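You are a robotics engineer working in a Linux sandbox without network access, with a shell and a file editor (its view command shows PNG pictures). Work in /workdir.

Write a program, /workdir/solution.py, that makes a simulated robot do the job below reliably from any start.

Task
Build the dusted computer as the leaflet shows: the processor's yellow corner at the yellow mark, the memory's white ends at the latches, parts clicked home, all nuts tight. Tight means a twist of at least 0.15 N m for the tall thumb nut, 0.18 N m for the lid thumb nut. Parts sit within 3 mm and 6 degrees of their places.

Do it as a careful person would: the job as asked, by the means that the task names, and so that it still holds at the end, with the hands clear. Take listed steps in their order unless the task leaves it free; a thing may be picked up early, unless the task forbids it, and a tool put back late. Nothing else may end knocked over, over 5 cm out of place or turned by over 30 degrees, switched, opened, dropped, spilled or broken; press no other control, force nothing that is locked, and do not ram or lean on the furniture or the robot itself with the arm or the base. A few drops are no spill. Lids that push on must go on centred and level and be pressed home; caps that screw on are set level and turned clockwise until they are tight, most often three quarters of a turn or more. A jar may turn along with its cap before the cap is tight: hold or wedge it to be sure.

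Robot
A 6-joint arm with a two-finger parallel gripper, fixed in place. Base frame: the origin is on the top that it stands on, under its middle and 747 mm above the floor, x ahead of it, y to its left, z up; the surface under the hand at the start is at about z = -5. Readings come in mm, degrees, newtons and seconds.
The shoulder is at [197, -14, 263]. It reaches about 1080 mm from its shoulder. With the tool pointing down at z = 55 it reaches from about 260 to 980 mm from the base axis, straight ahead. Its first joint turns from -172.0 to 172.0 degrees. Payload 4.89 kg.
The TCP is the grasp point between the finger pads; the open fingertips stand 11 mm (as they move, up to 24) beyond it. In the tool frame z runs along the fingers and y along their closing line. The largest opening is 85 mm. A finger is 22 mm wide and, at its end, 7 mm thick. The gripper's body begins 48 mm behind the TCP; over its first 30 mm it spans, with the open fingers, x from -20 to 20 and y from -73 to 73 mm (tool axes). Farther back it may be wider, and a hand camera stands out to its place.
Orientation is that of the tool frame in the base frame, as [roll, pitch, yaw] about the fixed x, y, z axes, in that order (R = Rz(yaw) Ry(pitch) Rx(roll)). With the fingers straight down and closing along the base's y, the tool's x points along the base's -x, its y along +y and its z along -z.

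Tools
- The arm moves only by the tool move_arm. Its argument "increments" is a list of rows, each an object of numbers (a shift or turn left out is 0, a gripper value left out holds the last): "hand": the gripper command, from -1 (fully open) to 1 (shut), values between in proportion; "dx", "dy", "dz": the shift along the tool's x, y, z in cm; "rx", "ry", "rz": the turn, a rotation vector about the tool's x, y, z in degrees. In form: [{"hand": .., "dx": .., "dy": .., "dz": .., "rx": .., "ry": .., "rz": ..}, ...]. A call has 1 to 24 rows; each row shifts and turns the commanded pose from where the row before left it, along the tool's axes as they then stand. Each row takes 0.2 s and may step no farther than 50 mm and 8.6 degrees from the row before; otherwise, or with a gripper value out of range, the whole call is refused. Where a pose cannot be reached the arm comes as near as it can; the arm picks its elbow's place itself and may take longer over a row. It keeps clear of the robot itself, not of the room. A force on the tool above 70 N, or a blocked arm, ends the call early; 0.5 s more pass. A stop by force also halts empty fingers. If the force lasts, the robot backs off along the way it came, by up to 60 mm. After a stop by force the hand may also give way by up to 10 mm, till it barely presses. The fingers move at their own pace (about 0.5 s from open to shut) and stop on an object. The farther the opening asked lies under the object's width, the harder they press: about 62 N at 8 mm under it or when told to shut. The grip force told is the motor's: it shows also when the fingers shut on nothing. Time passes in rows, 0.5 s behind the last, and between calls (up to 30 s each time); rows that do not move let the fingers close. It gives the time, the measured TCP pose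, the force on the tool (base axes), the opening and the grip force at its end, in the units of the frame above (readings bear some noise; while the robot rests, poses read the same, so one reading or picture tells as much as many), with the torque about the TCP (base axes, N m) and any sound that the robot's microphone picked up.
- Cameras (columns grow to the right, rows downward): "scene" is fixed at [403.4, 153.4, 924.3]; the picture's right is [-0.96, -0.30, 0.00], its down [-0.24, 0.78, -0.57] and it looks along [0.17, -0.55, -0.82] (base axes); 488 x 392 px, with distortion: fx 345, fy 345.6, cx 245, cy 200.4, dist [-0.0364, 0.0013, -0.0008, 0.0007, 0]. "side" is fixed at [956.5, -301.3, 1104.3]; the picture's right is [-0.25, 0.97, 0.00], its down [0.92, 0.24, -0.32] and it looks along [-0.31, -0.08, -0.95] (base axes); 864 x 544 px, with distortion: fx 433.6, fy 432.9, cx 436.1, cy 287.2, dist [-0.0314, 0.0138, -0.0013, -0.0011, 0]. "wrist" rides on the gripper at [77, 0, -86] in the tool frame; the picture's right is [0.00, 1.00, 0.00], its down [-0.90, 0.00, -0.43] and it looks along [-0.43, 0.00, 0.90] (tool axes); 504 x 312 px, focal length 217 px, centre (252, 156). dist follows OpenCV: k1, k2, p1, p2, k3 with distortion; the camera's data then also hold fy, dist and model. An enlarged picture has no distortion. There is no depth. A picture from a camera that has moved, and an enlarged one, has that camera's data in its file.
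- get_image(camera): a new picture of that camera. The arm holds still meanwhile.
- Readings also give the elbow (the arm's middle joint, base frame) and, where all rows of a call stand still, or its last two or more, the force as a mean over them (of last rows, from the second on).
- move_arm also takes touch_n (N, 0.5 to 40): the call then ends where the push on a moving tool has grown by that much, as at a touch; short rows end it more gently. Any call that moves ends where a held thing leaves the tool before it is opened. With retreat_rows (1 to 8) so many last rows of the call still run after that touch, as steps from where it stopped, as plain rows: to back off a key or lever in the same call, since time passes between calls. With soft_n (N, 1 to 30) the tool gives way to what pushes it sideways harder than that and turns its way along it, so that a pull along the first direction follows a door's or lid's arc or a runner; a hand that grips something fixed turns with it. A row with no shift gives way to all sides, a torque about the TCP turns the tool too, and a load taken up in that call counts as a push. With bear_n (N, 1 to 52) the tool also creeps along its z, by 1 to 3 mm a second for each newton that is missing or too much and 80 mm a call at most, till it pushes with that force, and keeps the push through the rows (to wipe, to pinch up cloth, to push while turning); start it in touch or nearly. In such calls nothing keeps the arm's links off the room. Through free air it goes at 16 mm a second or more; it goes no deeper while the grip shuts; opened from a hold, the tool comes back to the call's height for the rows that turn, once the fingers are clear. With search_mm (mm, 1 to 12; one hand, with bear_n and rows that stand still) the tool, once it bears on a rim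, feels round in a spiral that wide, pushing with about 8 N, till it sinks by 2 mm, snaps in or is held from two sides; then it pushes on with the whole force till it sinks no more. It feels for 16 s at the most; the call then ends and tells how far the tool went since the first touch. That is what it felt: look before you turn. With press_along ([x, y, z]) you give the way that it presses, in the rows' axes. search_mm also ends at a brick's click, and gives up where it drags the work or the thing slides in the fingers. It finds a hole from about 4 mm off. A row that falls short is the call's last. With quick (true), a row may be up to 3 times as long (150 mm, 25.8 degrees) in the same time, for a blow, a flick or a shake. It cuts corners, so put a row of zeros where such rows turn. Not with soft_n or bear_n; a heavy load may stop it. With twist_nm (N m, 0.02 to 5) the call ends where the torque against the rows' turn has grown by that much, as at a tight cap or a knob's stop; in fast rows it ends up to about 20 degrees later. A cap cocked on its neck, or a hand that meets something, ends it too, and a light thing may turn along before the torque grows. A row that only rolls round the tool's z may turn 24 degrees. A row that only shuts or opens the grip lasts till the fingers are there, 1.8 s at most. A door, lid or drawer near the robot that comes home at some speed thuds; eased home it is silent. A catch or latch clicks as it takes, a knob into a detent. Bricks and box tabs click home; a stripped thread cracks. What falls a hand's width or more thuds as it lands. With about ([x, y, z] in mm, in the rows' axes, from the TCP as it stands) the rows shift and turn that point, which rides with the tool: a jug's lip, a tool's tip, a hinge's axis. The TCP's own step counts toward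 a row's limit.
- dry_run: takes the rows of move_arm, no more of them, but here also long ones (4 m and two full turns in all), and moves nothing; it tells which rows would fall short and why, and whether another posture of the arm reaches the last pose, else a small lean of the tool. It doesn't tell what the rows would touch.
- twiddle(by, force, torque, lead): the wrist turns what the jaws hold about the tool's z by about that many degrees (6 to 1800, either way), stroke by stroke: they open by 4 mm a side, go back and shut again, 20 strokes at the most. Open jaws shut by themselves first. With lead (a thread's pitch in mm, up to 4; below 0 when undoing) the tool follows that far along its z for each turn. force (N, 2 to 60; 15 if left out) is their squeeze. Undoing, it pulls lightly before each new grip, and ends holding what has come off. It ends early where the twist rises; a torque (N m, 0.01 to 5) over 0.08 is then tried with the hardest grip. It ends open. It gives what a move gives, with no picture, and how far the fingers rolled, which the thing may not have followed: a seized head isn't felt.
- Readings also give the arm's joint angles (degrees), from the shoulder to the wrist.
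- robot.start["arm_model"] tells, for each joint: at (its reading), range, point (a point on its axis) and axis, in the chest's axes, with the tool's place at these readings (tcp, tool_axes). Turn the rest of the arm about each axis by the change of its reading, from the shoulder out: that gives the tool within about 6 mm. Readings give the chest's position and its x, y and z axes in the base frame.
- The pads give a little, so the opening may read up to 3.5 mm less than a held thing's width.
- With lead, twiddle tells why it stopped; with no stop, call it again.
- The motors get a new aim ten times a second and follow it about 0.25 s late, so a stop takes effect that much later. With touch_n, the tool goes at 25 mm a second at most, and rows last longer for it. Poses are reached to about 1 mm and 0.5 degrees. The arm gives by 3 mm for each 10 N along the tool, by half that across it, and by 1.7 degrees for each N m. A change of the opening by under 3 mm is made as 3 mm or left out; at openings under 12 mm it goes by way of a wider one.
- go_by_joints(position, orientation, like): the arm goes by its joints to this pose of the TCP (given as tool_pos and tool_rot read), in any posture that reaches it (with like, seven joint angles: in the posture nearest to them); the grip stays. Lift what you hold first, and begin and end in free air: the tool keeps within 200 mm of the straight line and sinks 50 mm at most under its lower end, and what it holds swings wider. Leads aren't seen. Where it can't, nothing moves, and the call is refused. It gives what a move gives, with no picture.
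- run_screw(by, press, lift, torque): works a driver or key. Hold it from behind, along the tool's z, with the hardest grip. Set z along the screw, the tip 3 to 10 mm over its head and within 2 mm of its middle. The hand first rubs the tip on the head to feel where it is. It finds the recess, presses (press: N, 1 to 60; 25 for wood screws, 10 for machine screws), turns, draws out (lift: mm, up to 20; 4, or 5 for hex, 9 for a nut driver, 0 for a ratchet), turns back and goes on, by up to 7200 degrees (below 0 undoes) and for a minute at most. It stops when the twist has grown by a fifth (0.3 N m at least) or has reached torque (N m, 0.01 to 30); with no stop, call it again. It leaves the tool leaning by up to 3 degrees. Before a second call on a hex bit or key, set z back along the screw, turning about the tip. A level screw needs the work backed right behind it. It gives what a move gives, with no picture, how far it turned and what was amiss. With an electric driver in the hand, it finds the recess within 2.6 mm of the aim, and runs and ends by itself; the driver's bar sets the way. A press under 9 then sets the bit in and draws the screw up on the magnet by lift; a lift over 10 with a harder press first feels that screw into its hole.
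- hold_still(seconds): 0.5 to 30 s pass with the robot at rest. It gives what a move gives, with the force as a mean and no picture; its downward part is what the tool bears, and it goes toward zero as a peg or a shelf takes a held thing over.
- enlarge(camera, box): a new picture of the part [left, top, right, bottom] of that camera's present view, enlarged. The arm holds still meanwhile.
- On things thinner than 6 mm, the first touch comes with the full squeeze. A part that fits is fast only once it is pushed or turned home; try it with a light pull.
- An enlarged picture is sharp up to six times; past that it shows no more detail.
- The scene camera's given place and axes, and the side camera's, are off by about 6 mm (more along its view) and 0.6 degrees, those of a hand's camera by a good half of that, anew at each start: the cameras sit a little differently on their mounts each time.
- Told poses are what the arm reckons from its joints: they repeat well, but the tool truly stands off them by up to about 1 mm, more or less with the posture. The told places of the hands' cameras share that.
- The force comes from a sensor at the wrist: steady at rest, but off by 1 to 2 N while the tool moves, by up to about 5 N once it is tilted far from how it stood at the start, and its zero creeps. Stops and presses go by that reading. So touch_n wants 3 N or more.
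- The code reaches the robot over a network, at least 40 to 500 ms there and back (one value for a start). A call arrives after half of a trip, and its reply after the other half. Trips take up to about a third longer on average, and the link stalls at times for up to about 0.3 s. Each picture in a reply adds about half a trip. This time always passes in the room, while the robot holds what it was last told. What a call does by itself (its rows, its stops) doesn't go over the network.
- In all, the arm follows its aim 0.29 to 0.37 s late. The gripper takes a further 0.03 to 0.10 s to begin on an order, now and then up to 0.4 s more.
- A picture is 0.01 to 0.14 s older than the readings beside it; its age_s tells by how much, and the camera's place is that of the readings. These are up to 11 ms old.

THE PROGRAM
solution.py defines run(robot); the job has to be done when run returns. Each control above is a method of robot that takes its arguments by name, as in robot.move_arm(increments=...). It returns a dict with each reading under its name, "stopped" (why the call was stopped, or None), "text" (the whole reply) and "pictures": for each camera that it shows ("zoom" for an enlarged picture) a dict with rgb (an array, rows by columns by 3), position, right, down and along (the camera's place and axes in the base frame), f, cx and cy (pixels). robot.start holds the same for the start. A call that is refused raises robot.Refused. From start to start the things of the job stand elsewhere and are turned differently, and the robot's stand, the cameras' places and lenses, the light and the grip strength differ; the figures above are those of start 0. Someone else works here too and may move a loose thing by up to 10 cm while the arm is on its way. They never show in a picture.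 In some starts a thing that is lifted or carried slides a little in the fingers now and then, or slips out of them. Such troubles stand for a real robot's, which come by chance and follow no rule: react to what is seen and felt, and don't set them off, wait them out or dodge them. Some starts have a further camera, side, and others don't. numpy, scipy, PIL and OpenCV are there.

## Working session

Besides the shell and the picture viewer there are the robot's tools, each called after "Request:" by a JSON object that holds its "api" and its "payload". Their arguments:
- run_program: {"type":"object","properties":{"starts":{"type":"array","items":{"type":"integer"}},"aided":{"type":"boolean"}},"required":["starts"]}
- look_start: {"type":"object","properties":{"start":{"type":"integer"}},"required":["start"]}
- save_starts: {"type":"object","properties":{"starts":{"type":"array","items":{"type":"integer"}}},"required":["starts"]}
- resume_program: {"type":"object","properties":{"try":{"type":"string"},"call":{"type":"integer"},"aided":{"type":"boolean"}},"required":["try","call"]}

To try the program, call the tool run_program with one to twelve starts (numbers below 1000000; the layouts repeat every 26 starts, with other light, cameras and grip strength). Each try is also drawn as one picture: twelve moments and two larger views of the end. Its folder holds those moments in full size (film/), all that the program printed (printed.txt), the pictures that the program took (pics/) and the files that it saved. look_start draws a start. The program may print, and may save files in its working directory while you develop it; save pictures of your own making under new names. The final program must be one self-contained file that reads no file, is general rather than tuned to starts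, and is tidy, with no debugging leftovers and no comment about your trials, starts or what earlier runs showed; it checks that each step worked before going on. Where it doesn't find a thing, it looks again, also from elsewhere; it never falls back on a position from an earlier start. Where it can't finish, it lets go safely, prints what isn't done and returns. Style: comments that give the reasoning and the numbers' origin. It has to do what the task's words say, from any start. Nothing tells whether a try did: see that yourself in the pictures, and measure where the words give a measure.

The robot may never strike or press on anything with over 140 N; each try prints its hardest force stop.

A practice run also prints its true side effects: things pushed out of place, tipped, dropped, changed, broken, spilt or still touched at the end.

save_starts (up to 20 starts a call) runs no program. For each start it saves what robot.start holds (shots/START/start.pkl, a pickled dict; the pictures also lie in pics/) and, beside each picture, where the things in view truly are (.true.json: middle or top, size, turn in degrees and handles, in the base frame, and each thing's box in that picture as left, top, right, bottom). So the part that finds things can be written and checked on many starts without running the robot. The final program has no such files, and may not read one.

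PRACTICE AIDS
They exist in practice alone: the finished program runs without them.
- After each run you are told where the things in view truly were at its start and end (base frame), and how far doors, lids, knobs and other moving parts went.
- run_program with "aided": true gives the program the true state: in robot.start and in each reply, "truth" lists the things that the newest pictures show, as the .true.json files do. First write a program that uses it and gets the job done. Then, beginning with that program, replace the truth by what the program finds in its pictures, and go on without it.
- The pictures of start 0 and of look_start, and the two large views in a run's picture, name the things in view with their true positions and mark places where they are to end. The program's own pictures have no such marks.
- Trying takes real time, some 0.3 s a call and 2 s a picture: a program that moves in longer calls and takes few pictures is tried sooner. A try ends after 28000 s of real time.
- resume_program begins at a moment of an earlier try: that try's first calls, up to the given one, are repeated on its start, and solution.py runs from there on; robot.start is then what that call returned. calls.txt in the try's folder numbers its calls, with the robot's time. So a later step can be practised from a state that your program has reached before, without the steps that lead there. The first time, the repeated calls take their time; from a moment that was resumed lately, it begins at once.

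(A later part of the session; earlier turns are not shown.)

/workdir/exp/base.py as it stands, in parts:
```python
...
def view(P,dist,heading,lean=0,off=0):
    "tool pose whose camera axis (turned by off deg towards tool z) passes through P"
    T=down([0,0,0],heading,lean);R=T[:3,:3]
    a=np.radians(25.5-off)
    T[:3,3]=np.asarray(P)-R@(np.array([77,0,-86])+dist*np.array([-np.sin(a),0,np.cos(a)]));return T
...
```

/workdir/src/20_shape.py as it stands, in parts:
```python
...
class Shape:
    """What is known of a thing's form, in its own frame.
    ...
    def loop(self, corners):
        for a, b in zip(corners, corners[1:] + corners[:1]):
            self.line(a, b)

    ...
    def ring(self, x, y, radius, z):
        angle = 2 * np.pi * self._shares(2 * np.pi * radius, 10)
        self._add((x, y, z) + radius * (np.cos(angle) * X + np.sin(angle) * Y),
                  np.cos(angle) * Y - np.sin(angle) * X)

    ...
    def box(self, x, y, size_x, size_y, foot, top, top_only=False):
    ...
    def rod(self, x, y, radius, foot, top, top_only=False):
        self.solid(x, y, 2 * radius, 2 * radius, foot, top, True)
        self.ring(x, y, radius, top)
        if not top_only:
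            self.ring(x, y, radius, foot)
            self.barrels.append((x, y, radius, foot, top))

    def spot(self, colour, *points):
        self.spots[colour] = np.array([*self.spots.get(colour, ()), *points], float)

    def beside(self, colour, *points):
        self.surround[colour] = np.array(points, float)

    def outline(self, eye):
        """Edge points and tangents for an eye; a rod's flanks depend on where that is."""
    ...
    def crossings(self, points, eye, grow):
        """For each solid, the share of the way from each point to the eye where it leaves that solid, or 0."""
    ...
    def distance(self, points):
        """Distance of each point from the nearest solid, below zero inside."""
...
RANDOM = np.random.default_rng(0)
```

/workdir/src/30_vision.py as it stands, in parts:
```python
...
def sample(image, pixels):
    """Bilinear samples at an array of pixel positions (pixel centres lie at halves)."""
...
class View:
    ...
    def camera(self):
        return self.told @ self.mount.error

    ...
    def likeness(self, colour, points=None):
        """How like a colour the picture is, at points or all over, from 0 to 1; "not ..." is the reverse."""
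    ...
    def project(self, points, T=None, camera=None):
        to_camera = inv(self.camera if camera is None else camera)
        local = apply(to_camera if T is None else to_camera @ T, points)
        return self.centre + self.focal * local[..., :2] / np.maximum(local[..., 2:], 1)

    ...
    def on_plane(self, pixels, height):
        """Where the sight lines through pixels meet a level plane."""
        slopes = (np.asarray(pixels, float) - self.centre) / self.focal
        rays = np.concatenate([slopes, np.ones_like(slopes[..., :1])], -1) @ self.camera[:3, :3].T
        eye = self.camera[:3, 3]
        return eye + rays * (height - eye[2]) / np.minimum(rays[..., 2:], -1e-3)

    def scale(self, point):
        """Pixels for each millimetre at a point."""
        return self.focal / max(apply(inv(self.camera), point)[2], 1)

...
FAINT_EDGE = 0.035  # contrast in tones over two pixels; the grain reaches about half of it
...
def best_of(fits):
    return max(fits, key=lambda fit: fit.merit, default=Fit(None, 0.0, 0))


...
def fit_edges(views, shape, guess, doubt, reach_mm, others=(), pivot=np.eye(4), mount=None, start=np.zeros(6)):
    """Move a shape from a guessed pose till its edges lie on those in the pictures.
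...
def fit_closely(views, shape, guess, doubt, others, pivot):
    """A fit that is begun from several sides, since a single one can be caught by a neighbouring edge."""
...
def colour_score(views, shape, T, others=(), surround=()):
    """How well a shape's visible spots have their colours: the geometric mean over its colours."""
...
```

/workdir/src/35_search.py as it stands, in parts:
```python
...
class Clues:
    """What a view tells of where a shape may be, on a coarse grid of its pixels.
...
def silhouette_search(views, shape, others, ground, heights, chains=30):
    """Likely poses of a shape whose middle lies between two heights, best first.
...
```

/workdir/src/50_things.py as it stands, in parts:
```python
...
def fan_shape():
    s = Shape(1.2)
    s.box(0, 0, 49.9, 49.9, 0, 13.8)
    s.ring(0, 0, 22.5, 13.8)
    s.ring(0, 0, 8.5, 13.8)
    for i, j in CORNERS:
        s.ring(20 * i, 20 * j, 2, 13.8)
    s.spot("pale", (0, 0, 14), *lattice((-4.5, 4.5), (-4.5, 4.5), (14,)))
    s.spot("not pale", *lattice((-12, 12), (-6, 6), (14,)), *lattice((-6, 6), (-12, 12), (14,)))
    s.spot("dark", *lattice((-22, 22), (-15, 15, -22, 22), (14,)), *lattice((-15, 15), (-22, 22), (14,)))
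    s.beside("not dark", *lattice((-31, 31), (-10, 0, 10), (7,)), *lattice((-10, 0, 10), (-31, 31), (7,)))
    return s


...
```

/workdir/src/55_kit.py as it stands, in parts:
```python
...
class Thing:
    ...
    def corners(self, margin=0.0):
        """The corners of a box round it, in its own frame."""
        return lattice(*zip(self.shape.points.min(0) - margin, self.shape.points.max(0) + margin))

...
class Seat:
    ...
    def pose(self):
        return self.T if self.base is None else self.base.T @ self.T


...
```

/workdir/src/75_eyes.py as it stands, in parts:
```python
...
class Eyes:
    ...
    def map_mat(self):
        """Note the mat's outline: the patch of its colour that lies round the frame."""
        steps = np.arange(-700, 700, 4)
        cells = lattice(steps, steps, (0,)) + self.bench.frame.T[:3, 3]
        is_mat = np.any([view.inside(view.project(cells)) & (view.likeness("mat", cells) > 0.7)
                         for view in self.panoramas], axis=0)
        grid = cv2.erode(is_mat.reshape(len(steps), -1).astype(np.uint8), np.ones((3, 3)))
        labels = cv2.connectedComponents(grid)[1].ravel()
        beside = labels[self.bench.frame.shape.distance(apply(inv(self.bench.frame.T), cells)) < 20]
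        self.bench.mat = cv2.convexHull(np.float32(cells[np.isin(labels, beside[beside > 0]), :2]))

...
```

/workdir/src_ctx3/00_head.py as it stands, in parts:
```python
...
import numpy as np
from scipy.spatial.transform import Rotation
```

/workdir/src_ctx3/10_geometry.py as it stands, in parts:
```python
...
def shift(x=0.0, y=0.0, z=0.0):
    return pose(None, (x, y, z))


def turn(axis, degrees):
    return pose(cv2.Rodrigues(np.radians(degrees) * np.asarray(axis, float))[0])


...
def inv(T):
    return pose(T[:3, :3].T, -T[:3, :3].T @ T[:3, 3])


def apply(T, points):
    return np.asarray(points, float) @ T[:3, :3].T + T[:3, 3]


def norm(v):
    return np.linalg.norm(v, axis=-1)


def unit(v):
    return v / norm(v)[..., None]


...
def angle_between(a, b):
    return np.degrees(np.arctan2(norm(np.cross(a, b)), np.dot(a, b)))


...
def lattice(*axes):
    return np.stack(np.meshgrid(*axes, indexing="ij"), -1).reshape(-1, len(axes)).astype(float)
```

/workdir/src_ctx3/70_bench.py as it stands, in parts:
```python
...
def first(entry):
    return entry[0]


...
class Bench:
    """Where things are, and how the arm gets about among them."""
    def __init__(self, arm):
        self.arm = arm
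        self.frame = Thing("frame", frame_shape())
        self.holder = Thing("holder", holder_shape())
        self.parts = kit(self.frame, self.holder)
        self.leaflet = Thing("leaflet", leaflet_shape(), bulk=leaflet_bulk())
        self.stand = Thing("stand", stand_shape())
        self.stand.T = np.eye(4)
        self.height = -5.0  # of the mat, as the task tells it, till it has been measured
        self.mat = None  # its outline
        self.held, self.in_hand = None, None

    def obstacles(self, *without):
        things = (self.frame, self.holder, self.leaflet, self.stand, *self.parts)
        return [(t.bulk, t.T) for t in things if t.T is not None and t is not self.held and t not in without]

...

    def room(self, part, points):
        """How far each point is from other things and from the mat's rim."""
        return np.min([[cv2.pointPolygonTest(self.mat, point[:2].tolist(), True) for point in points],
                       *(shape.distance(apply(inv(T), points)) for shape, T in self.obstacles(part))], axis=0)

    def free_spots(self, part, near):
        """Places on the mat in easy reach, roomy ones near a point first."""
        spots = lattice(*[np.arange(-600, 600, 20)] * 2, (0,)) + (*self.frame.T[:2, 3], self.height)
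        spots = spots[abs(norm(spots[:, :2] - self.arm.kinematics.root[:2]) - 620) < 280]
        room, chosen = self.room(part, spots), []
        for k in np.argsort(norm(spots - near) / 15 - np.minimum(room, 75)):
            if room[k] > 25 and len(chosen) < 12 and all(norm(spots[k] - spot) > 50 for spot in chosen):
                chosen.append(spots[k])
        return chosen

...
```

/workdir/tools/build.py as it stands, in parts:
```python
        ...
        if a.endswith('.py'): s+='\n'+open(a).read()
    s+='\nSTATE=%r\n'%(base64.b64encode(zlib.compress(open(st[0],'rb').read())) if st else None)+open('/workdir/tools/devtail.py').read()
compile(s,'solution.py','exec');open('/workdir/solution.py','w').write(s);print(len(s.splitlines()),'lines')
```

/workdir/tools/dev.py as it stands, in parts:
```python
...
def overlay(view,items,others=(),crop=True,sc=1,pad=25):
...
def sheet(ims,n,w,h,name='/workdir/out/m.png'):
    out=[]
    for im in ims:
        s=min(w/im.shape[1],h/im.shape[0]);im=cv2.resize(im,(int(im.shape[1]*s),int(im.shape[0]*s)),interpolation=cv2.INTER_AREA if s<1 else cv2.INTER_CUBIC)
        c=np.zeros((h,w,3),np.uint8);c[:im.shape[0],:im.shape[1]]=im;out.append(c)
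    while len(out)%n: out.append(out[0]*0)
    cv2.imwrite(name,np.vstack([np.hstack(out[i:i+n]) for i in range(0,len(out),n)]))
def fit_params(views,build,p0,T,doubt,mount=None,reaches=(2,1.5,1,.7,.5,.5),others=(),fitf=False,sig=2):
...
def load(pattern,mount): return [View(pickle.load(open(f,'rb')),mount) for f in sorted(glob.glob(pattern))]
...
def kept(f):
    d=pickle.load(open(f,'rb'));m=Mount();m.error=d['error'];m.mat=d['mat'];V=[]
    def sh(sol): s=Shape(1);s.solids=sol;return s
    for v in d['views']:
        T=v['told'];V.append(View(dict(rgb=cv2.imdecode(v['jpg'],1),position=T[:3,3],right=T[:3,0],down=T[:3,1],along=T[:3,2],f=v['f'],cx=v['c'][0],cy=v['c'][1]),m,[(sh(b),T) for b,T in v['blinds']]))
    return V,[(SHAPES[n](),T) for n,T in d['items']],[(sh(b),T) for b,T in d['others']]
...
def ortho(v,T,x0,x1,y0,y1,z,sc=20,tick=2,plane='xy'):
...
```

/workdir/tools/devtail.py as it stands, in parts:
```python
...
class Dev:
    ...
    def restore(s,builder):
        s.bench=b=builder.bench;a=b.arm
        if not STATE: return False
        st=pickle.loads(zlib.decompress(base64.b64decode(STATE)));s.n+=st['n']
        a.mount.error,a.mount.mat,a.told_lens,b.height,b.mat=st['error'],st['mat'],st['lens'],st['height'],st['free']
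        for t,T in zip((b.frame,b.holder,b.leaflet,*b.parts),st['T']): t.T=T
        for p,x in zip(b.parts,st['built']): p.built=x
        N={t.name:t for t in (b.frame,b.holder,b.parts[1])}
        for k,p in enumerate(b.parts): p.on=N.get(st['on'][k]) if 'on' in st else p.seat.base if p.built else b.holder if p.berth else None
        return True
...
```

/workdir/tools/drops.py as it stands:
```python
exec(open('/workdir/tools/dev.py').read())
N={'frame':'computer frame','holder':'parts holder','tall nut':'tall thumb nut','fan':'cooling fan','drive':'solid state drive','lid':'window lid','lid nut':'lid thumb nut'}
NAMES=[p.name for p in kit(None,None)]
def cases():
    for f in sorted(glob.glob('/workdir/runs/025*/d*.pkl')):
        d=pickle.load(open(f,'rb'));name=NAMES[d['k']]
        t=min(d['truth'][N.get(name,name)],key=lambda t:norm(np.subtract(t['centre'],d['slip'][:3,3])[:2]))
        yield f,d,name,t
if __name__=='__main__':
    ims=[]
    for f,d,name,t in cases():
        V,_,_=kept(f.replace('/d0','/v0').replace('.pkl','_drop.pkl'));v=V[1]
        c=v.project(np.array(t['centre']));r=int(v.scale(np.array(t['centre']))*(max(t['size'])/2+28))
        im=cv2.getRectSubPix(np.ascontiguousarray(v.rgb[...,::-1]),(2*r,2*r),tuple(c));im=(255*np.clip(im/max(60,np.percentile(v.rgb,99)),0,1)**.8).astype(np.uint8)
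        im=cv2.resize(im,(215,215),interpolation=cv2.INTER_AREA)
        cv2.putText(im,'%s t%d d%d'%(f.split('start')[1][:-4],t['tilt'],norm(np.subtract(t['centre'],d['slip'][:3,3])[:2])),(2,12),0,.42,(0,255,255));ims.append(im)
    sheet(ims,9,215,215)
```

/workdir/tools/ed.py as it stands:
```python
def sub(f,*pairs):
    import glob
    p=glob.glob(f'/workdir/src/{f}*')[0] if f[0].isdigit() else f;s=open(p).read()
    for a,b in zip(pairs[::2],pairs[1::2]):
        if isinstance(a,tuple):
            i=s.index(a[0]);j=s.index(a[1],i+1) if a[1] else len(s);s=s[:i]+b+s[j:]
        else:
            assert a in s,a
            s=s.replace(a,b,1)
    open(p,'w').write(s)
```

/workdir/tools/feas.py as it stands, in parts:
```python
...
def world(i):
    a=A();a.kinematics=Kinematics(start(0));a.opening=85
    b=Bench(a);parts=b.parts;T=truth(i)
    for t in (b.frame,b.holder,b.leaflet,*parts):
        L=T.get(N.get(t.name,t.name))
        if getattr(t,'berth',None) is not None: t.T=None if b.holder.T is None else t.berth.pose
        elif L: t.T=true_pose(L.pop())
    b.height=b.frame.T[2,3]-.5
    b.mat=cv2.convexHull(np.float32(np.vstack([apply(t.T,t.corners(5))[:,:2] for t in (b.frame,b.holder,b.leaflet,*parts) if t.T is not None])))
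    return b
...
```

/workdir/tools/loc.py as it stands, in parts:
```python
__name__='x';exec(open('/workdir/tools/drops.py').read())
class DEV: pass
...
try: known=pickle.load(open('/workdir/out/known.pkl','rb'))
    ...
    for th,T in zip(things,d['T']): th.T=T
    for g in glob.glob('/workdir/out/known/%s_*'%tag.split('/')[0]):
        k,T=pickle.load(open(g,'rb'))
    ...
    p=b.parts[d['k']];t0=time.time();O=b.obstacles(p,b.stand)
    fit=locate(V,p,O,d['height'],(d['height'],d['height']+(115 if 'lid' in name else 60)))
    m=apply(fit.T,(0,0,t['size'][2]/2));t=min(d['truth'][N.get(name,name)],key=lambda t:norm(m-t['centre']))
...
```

```bash
cd /workdir && cat > tools/clue.py <<'EOF'
__name__='x';exec(open('/workdir/tools/drops.py').read())
ims=[]
for f,d,name,t in cases():
    tag=f.split('start')[1][:-4]
    if not any(tag.startswith(a) for a in sys.argv[1:]): continue
    V,_,_=kept(f.replace('/d0','/v0').replace('.pkl','_drop.pkl'))
    b=Bench(None);things=(b.frame,b.holder,b.leaflet,*b.parts)
    for th,T in zip(things,d['T']): th.T=T
    for g in glob.glob('/workdir/out/known/%s_*'%tag.split('/')[0]):
        k,T=pickle.load(open(g,'rb'))
        if g[-5:]<tag[-5:] and k!=d['k']: b.parts[k].T=T
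    p=b.parts[d['k']];O=b.obstacles(p,b.stand)
    G=silhouette_search(V,p.shape,O,d['height'],(d['height'],d['height']+(115 if 'lid' in name else 60)))
    print(tag,np.array([norm(apply(g,(0,0,t['size'][2]/2))-t['centre']) for g in G[:120:6]]).round())
    for v in V[1:2]:
        ims.append(overlay(v,[(p.shape,G[0])],O,crop=False));c=Clues(v,p.shape,O,d['height'])
        ims.append(np.uint8(np.clip(128+127*c.grid[...,[0,0,0]],0,255)))
sheet(ims,4,470,300)
EOF
python3 tools/clue.py 11/d0183 11/d0238 17/d0237 17/d0567 20/d0447 20/d0504
```

```text
11/d0183 [ 51.  57.  45.  46.  48.  65.  46.  46. 312. 389. 228. 217. 202.  66. 259.  47. 293.  64. 245.  49.]
11/d0238 [179. 188. 188. 171. 173. 185. 172. 190. 186. 177. 172. 176. 184. 190. 165. 185. 161. 117. 135. 132.]
17/d0237 [1. 2. 0. 3. 5. 2. 4. 2. 3. 2. 6. 1. 1. 3. 4. 7. 6. 6. 5. 2.]
17/d0567 [ 92.  92.  90.  90. 103. 101. 104.  87.  83. 100. 104.  98.  75.  87.  68. 100.  96.  50. 112.  56.]
20/d0447 [4. 4. 4. 4. 3. 4. 3. 5. 3. 3. 7. 5. 4. 2. 1. 1. 2. 3. 4. 7.]
20/d0504 [2. 2. 1. 2. 2. 1. 1. 2. 2. 3. 2. 1. 2. 1. 4. 4. 4. 4. 6. 3.]
```

View /workdir/out/m.png

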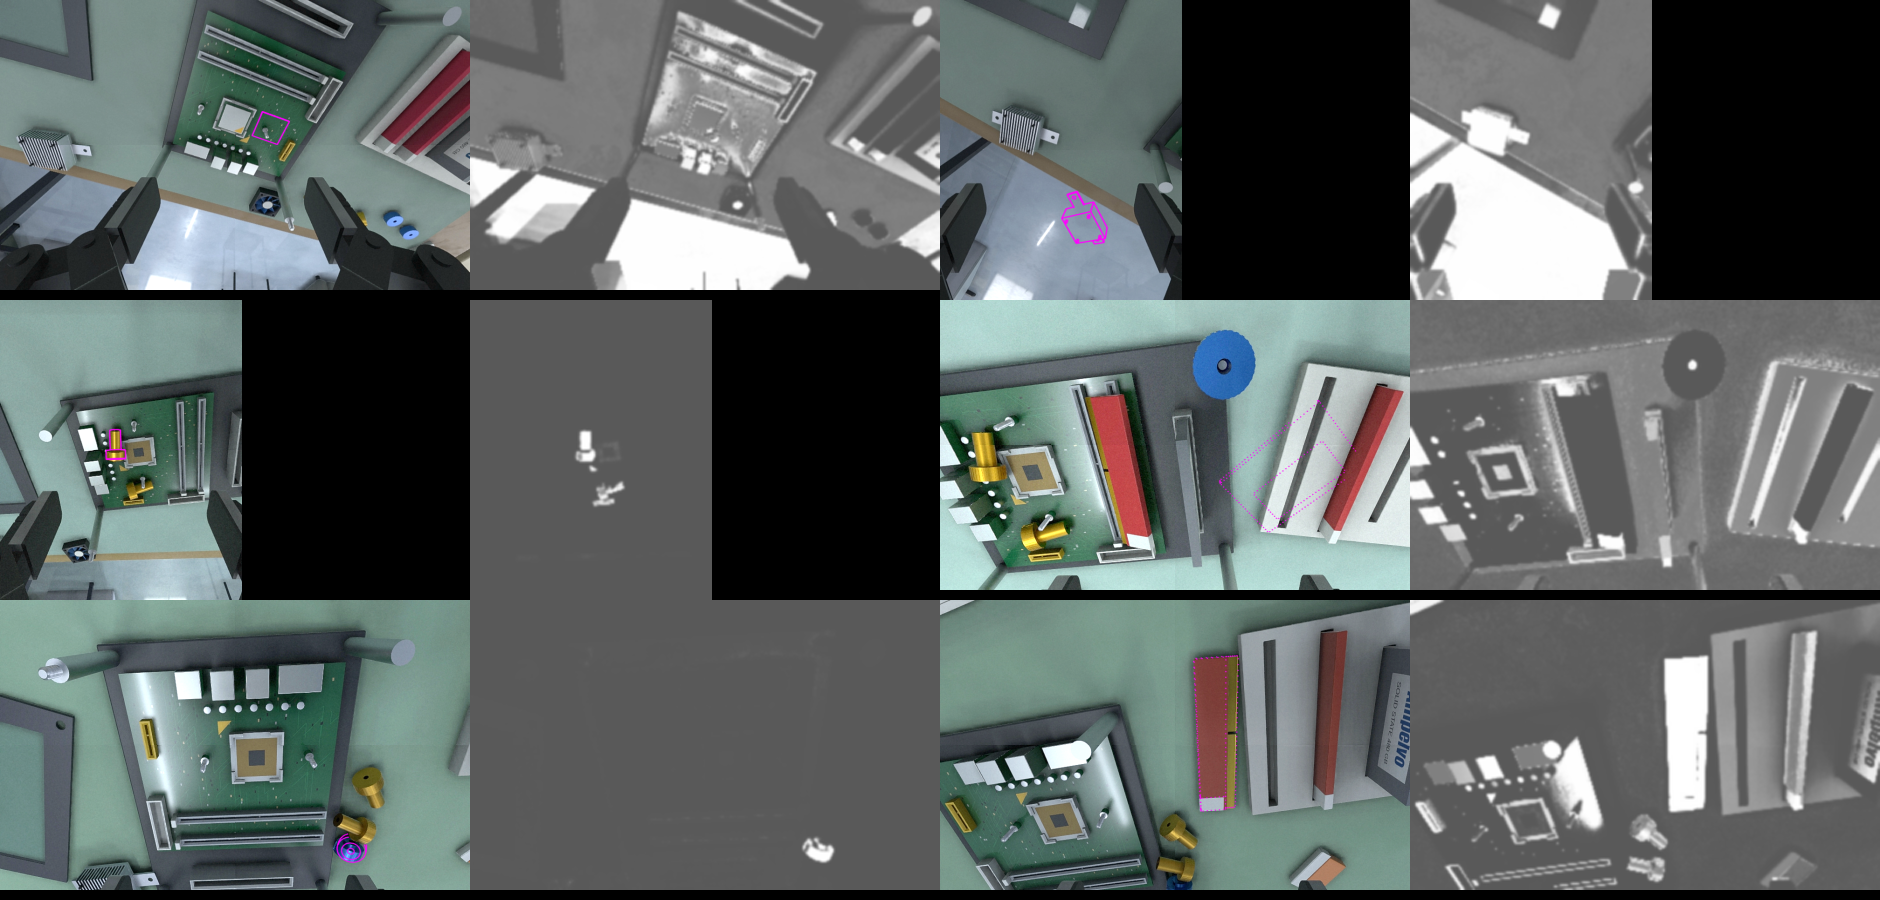

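```bash
cd /workdir && cat > src/35_search.py <<'EOF'
# ------------------------------------------------------------------ search
# A part that has fallen may lie any way up on anything. It is found as the pose
# that best covers the colours and edges which the known things leave unexplained.

CELL = 3  # pixels
SHADING = np.float32([0.2, 0.25, 0.5])  # how much a plain surface's hues vary with the light on it
ANYHOW = (4, 4, 4, 8, 8, 8)  # how far a pose from the search may be off


class Clues:
    """What a view tells of where a shape of some colours may be, on a coarse grid of its pixels."""

    def __init__(self, view, colours, others, table):
        self.view, self.eye = view, view.camera[:3, 3]
        self.size = tuple(view.size[::-1] // CELL)
        self.pixels = CELL * (lattice(*map(range, self.size))[:, ::-1] + 0.5)
        ground = view.on_plane(self.pixels, table.height)
        shares = np.float32([np.zeros(len(ground))] + [
            share for shape, T in [*view.blinds, *others]
            for share in shape.crossings(apply(inv(T), ground), apply(inv(T), self.eye), 0)])
        self.heights = table.height + shares.max(0) * (self.eye[2] - table.height)  # nothing lower can show
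        solids, hues = shares.argmax(0), sample(view.hues, self.pixels)[:, :3]
        known = np.maximum(view.likeness("mat", ground), table.inland(ground) < -35)
        for solid in np.unique(solids[solids > 0]):
            # A solid has the colour that most of its pixels have; its rim may be a cell off.
            near = cv2.dilate(np.uint8(solids == solid).reshape(self.size), np.ones((3, 3))).ravel() > 0
            beyond = (hues[near] - np.median(hues[solids == solid], axis=0)) / SHADING
            known[near] = np.maximum(known[near], np.exp(-(beyond ** 2).sum(1)))
        like = np.array([view.likeness(colour, ground) for colour in colours])
        self.evidence = np.float32((like + like.max(0)) / 2 * (1.3 - known) - 0.3)
        self.edges = self.strange_edges(others)

    def strange_edges(self, others):
        """The edges that belong to no known thing, as complex numbers with twice their angle."""
        slopes = cv2.Sobel(self.view.tones, -1, 0, 1) - 1j * cv2.Sobel(self.view.tones, -1, 1, 0)
        edges = (slopes ** 2).sum(2) / 16
        edges /= abs(edges) + (1.5 * FAINT_EDGE) ** 2
        edges = cv2.resize(np.dstack([edges.real, edges.imag]), self.size[::-1], interpolation=cv2.INTER_AREA)
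        weight = np.ones(self.size, np.float32)
        for shape, T in others:
            _, pixels, normals = self.view.outline(shape, T, others)
            half = normals[:, ::-1] * (1, -1) * shape.spacing * self.view.scale(T[:3, 3]) / 2
            cv2.polylines(weight, list(np.int32(np.stack([pixels - half, pixels + half], 1) // CELL)), False, 0.3, 2)
        return edges * weight[..., None]

    def blur(self, mm):
        cells = max(0.8, mm * self.view.focal / self.eye[2] / CELL)
        self.blurred = cells * (cv2.GaussianBlur(self.edges, (0, 0), cells) @ np.complex64([1, 1j])).ravel()

    def places(self, count, heights):
        """Points between two heights that the colours suggest."""
        weights = np.maximum(cv2.GaussianBlur(self.evidence.max(0).reshape(self.size), (0, 0), 3).ravel(), 0.03) ** 2
        picked = RANDOM.choice(len(weights), count, p=weights / weights.sum())
        return self.view.on_plane(self.pixels[picked], RANDOM.uniform(*heights, (count, 1)))

    def cells(self, points):
        """The cell of each point, and whether the point can show there."""
        pixels = self.view.project(points)
        inside = self.view.inside(pixels, CELL)
        cells = (pixels // CELL @ (1, self.size[1]) * inside).astype(int)
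        return cells, inside & (points[..., 2] > self.heights[cells] - 2)

    def cover(self, points, normals, colours):
        """The evidence that each row of surface points covers."""
        cells, shows = self.cells(points)
        facing = np.maximum(normals @ unit(self.eye - points[:, 0])[..., None], 0)[..., 0]
        return (self.evidence[colours, cells] * facing * shows).mean(1)

    def trace(self, points, tangents):
        """How well each row of edge points runs along the picture's edges; clutter averages out to nothing."""
        cells, shows = self.cells(points)
        sight, along = (points - self.eye) @ self.view.camera[:3, :3], tangents @ self.view.camera[:3, :3]
        along = (along - sight * (along / sight)[..., 2:]) @ (1, -1j, 0)
        return ((self.blurred[cells] * along ** 2).real * shows).mean(1)


def pose_search(views, shape, others, table, top, chains=24):
    """Likely poses of a shape between the table and a height, best first.

    Random poses, so many chains for each view, climb by ever smaller random steps.
    """
    spots = {colour: points for colour, points in shape.spots.items() if not colour.startswith("not")}
    clues = [Clues(view, spots, others, table) for view in views]
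    skin, normals = shape.skin(90)
    colours = np.argmin([norm(skin[:, None] + 4 * normals[:, None] - points).min(1) for points in spots.values()], 0)
    middle, some = skin.mean(0), RANDOM.permutation(len(shape.points))[:70]
    size = norm(skin - middle).mean()

    def fittest(places, turns, brood):
        spread = turns.transpose(0, 2, 1)
        faces = places[:, None] + (skin - middle) @ spread, normals @ spread, colours
        edges = places[:, None] + (shape.points[some] - middle) @ spread, shape.tangents[some] @ spread
        scores = sum(1.5 * clue.cover(*faces) + clue.trace(*edges) for clue in clues)
        best = brood * np.arange(len(scores) // brood) + scores.reshape(-1, brood).argmax(1)
        return places[best], turns[best], scores[best]

    places = np.vstack([clue.places(30 * chains, (table.height, top)) for clue in clues])
    turns, brood = Rotation.random(len(places), RANDOM).as_matrix(), 30
    for step in np.geomspace(0.6, 0.02, 36):  # radians, and shares of the shape's size
        for clue in clues:
            clue.blur(step * size / 4)
        places, turns, scores = fittest(places, turns, brood)
        poses, brood = [pose(turns[k], places[k]) @ shift(*-middle) for k in np.argsort(-scores)], 8
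        steps = RANDOM.normal(0, step, (len(places), brood, 6)) * np.linspace(0, 1, brood)[:, None]
        steps = (steps * (RANDOM.random(steps.shape) < 0.5)).reshape(-1, 6)
        places = np.repeat(places, brood, 0) + size * steps[:, :3]
        turns = np.repeat(turns, brood, 0) @ Rotation.from_rotvec(steps[:, 3:]).as_matrix()
    return poses


def locate(views, thing, hunches, others, table, top):
    """The best fit of a thing that may lie anyhow; hunches are poses that are worth a try."""
    shape, centre = thing.shape, shift(*thing.corners().mean(0))

    def fitted(guess):
        fit = fit_edges(views, shape, guess, ANYHOW, 3, others, centre)
        # A pose that is mostly hidden fits by chance more easily, so the count of its edge points matters too.
        fit.merit = fit.support * fit.count ** 0.25 * (0.5 + colour_score(views, shape, fit.T, others))
        return fit

    def moments(T):
        """Numbers that are alike for poses with a like silhouette."""
        points = apply(T, shape.points)
        return np.r_[points.mean(0), np.cov(points.T).ravel() / shape.extent * 3]

    guesses = []
    for guess in pose_search(views, shape, others, table, top):
        if len(guesses) < 10 and all(norm(moments(guess) - moments(other)) > 2 * len(guesses) for other in guesses):
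            guesses.append(guess)
    DEV.fits = list(map(fitted, guesses + hunches))
    fit = best_of(DEV.fits)
    size = np.ptp(shape.points, axis=0)
    flips = [turn(X, over) @ turn(Z, angle) for over in (0, 180)
             for angle in range(0, thing.period, 90 if abs(size[0] - size[1]) < 2 else 180)]
    fit = best_of(fitted(fit.T @ centre @ flip @ inv(centre)) for flip in flips)
    return fit_closely(views, shape, fit.T, ANYHOW, others, centre)
EOF
cat > /tmp/e.py <<'EOF'
exec(open('/workdir/tools/ed.py').read())
sub('70',('    def room(self','    def free_spots'),'''    def inland(self, points):
        """How far each point is inside the mat's rim."""
        return -(points[:, :2] @ self.mat[:, :2].T + self.mat[:, 2]).max(1)

    def room(self, part, points):
        """How far each point is from other things and from the mat's rim."""
        return np.min([self.inland(points),
                       *(shape.distance(apply(inv(T), points)) for shape, T in self.obstacles(part))], axis=0)

''','self.mat = None  # its outline','self.mat = None  # the lines that bound it')
sub('75','cv2.convexHull(np.float32(cells[np.isin(labels, beside[beside > 0]), :2]))','ConvexHull(cells[np.isin(labels, beside[beside > 0]), :2]).equations')
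sub('00','from scipy.spatial.transform','from scipy.spatial import ConvexHull\nfrom scipy.spatial.transform')
sub('tools/loc.py',"fit=locate(V,p,O,d['height'],(d['height'],d['height']+(115 if 'lid' in name else 60)))","b.height=d['height'];b.mat=ConvexHull(d['mat'][:,0]).equations;fit=locate(V,p,[],O,b,d['height']+(115 if 'lid' in name else 60))")
sub('tools/feas.py','b.mat=cv2.convexHull(np.float32(','b.mat=ConvexHull((','is not None])))','is not None]))).equations')
sub('tools/devtail.py',"st['height'],st['free']","st['height'],(st['free'] if st['free'].ndim==2 else ConvexHull(st['free'][:,0]).equations)")
sub('50','''    s.spot("not pale", *lattice((-12, 12)''','''    s.spot("blue", *lattice((-10, 10), (-10, 10), (14,)), *lattice((-16, 16), (0,), (14,)))
    s.spot("not pale", *lattice((-12, 12)''') if 0 else None
EOF
python3 /tmp/e.py
export OMP_NUM_THREADS=1 OPENBLAS_NUM_THREADS=1; (python3 tools/loc.py out/a.png 11 17 3 > /tmp/a.txt 2>&1 & python3 tools/loc.py out/b.png 20 8 > /tmp/b.txt 2>&1; wait); cat /tmp/a.txt /tmp/b.txt
```

```text
11/d0183 processor BAD 36.7 165 0.46 0.42 1551 #6 31s
11/d0238 heat sink BAD 10.9 124 0.47 0.47 3492 #7 39s
11/d0293 tall nut OK 0.84 0.75 1423 #5 18s
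11/d0347 tall nut BAD 9.9 86 0.39 0.36 1641 #0 25s
17/d0182 tall nut OK 0.82 0.73 1464 #0 20s
17/d0237 tall nut OK 0.83 0.77 1495 #0 19s
17/d0293 power module OK 0.85 0.85 2566 #0 24s
17/d0347 lid nut OK 0.82 0.82 1109 #2 18s
17/d0404 lid nut OK 0.87 0.86 1167 #2 19s
17/d0459 memory stick BAD 4.4 11 0.67 0.59 1180 #3 30s
17/d0512 network card OK 0.85 0.85 1249 #0 20s
17/d0567 drive OK 0.78 0.58 1216 #6 20s
17/d0622 memory stick BAD 1.5 -6 0.67 0.67 1452 #3 29s
17/d0670 lid OK 0.83 0.82 5289 #0 31s
3/d0159 processor OK 0.80 0.79 1164 #3 23s
3/d0211 heat sink BAD 19.1 20 0.40 0.38 2936 #9 38s
3/d0264 tall nut OK 0.74 0.62 1483 #4 25s
3/d0325 tall nut BAD 13.4 71 0.39 0.29 1617 #3 26s
3/d0395 lid nut BAD 4.3 -67 0.49 0.43 796 #1 24s
3/d0445 lid nut BAD 1.8 49 0.57 0.55 1012 #0 21s
3/d0513 drive BAD 51.9 179 0.47 0.22 1244 #0 25s
3/d0568 memory stick OK 0.63 0.56 1514 #0 25s
3/d0615 lid OK 0.76 0.76 4217 #0 23s
20/d0125 processor OK 0.87 0.83 2735 #3 26s
20/d0186 heat sink BAD 14.6 95 0.42 0.21 3189 #9 39s
20/d0244 tall nut BAD 16.4 -68 0.39 0.31 1071 #3 24s
20/d0299 tall nut BAD 12.8 77 0.38 0.31 1641 #0 27s
20/d0388 lid nut OK 0.86 0.86 1162 #3 18s
20/d0447 lid nut BAD 4.9 -48 0.41 0.19 963 #2 24s
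20/d0504 memory stick OK 0.69 0.54 1334 #0 27s
20/d0563 network card OK 0.69 0.61 1310 #2 28s
20/d0619 drive OK 0.87 0.83 1615 #8 20s
20/d0671 memory stick BAD 9.5 -9 0.64 0.56 763 #8 27s
20/d0723 lid BAD 82.0 16 0.20 0.12 3472 #9 39s
8/d0147 processor BAD 57.3 161 0.38 0.37 1609 #8 32s
8/d0224 fan OK 0.81 0.81 3261 #1 26s
8/d0281 tall nut OK 0.75 0.75 1454 #6 20s
8/d0337 tall nut OK 0.78 0.78 1232 #3 19s
8/d0392 power module OK 0.89 0.89 2623 #3 24s
8/d0448 lid nut OK 0.85 0.85 1122 #3 18s
8/d0509 lid nut BAD 3.9 -178 0.81 0.81 1076 #0 20s
8/d0572 network card OK 0.82 0.82 1442 #3 21s
8/d0625 drive OK 0.86 0.86 1553 #3 19s
8/d0682 memory stick BAD 5.3 -34 0.49 0.46 1358 #1 27s
8/d0741 lid BAD 21.6 10 0.20 0.16 3928 #2 38s
```

```bash
cd /workdir && cat > tools/ps.py <<'EOF'
__name__='x';exec(open('/workdir/tools/drops.py').read())
def load_case(f,d):
    tag=f.split('start')[1][:-4]
    V,_,_=kept(f.replace('/d0','/v0').replace('.pkl','_drop.pkl'))
    b=Bench(None);things=(b.frame,b.holder,b.leaflet,*b.parts);TT=None
    for th,T in zip(things,d['T']): th.T=T
    for g in glob.glob('/workdir/out/known/%s_*'%tag.split('/')[0]):
        k,T=pickle.load(open(g,'rb'))
        if g[-5:]<tag[-5:] and k!=d['k']: b.parts[k].T=T
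        if g[-5:]==tag[-5:]: TT=T
    p=b.parts[d['k']];b.height=d['height'];b.mat=ConvexHull(d['mat'][:,0]).equations
    return V,b,p,b.obstacles(p,b.stand),TT
#CUT
ims=[]
for f,d,name,t in cases():
    tag=f.split('start')[1][:-4]
    if not any(tag.startswith(a) for a in sys.argv[1:]): continue
    V,b,p,O,TT=load_case(f,d);shape=p.shape
    G=pose_search(V,p.shape,O,b,d['height']+(115 if 'lid' in name else 60))
    spots = {colour: points for colour, points in shape.spots.items() if not colour.startswith("not")}
    clues = [Clues(view, spots, O, b) for view in V]
    skin, normals = shape.skin(300)
    colours = np.argmin([norm(skin[:, None] + 4 * normals[:, None] - points).min(1) for points in spots.values()], 0)
    def sc(T,mm):
        for c in clues: c.blur(mm)
        return np.array([sum(c.cover(apply(T,skin)[None],(normals@T[:3,:3].T)[None],colours)[0] for c in clues)*1.5,sum(c.trace(apply(T,shape.points)[None],(shape.tangents@T[:3,:3].T)[None])[0] for c in clues)])
    print(tag,name,'top',sc(G[0],0),sc(G[0],3),*(('true',sc(TT,0),sc(TT,3),[k for k,g in enumerate(G) if norm(g[:3,3]-TT[:3,3])<4 and angle_between(g[:3,2],TT[:3,2])<12][:9]) if TT is not None else ()))
    v=V[1];c=clues[1];c.blur(0);ims.append(overlay(v,[(shape,G[0])],O,crop=False));ims.append(np.uint8(np.clip(abs(c.blurred).reshape(c.size)*500,0,255))[...,None].repeat(3,2))
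sheet(ims,4,470,300)
EOF
python3 tools/ps.py 20/d0186 20/d0244 11/d0347 20/d0723 8/d0147 3/d0445
```

```text
11/d0347 tall nut top [1.73 0.54] [1.73 0.86] true [2.41 0.16] [ 2.41 -0.36] []
20/d0186 heat sink top [ 2.29 -0.27] [ 2.29 -0.89] true [ 2.7  -0.09] [ 2.7  -1.15] []
20/d0244 tall nut top [2.17 0.07] [ 2.17 -0.38] true [2.43 0.04] [ 2.43 -0.67] [1, 2]
20/d0723 lid top [1.8  0.52] [1.8  0.99] true [1.85 0.92] [1.85 1.43] [0]
3/d0445 lid nut top [2.86 1.89] [2.86 2.91]
8/d0147 processor top [2.13 0.55] [2.13 0.83]
```

View /workdir/out/m.png

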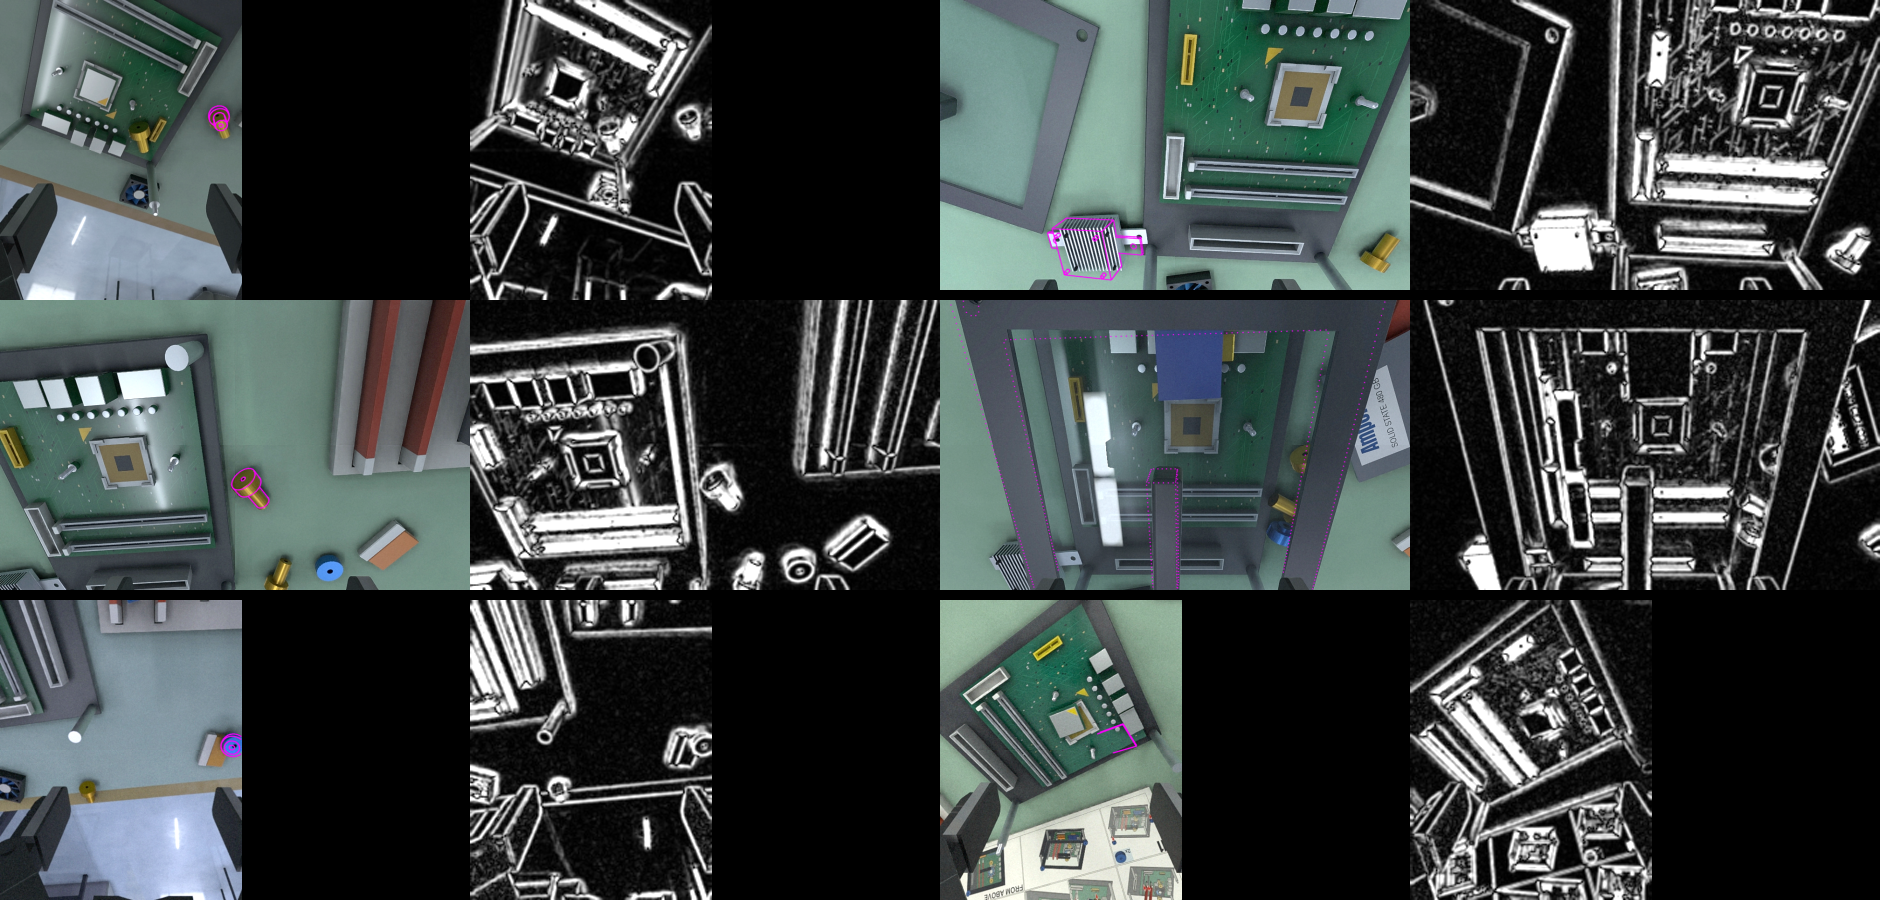

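```bash
cd /workdir && cat > /tmp/t.py <<'EOF'
exec(open('/workdir/tools/ps.py').read().split('#CUT')[0])
C={f.split('start')[1][:-4]:(f,d,t) for f,d,name,t in cases()}
ims=[]
V,b,p,O,T=load_case(*C['20/d0504'][:2]);sg=np.sign(T[2,0])
best=lambda V,T:max(V,key=lambda v:unit(v.camera[:3,3]-T[:3,3])[2])
ims.append(ortho(best(V,T),T,-72,-20,-6,40,3.5*sg,10,4,'yz'))
def mem(t=7.1,L=133,z0=8,z1=34,w=-52.3,c=1.6,Lc=130,zc=0):
    s=Shape(1.5);s.box(0,0,t,L,z0,z1);s.box(0,0,c,Lc,zc,z0);s.loop([(-t/2,w,z0),(-t/2,w,z1),(t/2,w,z1),(t/2,w,z0)]);return s
s,P=fit_params(V,mem,dict(t=7.1,L=133,z0=8,w=-52.3,c=1.6,Lc=130,zc=0),T,(2,2,2,3,3,3),others=O);ims.append(overlay(V[1],[(s,P)],O,sc=2))
V,b,p,O,T=load_case(*C['8/d0572'][:2]);sg=np.sign(T[2,1])
ims.append(ortho(best(V,T),T,-40,40,-6,54,0,7,4,'xz'))
V,b,p,O,T=load_case(*C['8/d0509'][:2]);t=C['8/d0509'][2];print(t);T=shift(*t['centre'])@turn(X,180)@shift(z=-7.5)
def nut(r=14,z0=4.2,rb=9,h=3.2,zb=0):
    s=Shape(1);s.rod(0,0,r,z0,15);s.rod(0,0,rb,zb,z0);s.ring(0,0,h,zb);return s
s,P=fit_params(V,nut,dict(r=14,z0=4.2,rb=9,h=3.2,zb=0),T,(2,2,2,3,3,3),others=O);ims.append(overlay(V[1],[(s,P)],O,sc=5));ims.append(ortho(best(V,T),T,-20,20,-20,20,0,12,4))
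V,b,p,O,T=load_case(*C['3/d0395'][:2]);T=shift(*C['3/d0395'][2]['centre']);ims.append(ortho(best(V,T),T,-20,20,-20,20,0,12,4))
sheet(ims,3,560,480)
EOF
python3 /tmp/t.py
```

```text
pose [ 536.64 -168.76   -0.78  126.05   -3.67  125.6 ] yaw -51.30 up [57.21 -3.09 -0.21] support 0.92 med 0.19
t=5.20, L=133.30, z0=7.48, w=-52.26, c=-0.43, Lc=133.05, zc=-0.16
{'name': 'lid thumb nut', 'centre': [372.0, 206.0, -2.0], 'size': [28.0, 28.0, 15.0], 'yaw': -108.0, 'tilt': 180, 'foot_top_z': [-10.0, 5.0]}
pose [372.36 205.24   6.7  179.48   0.     0.08] yaw 0.00 up [  0.05  -0.52 -57.3 ] support 0.86 med 0.24
r=14.13, z0=5.25, rb=7.78, h=2.79, zb=0.74
```

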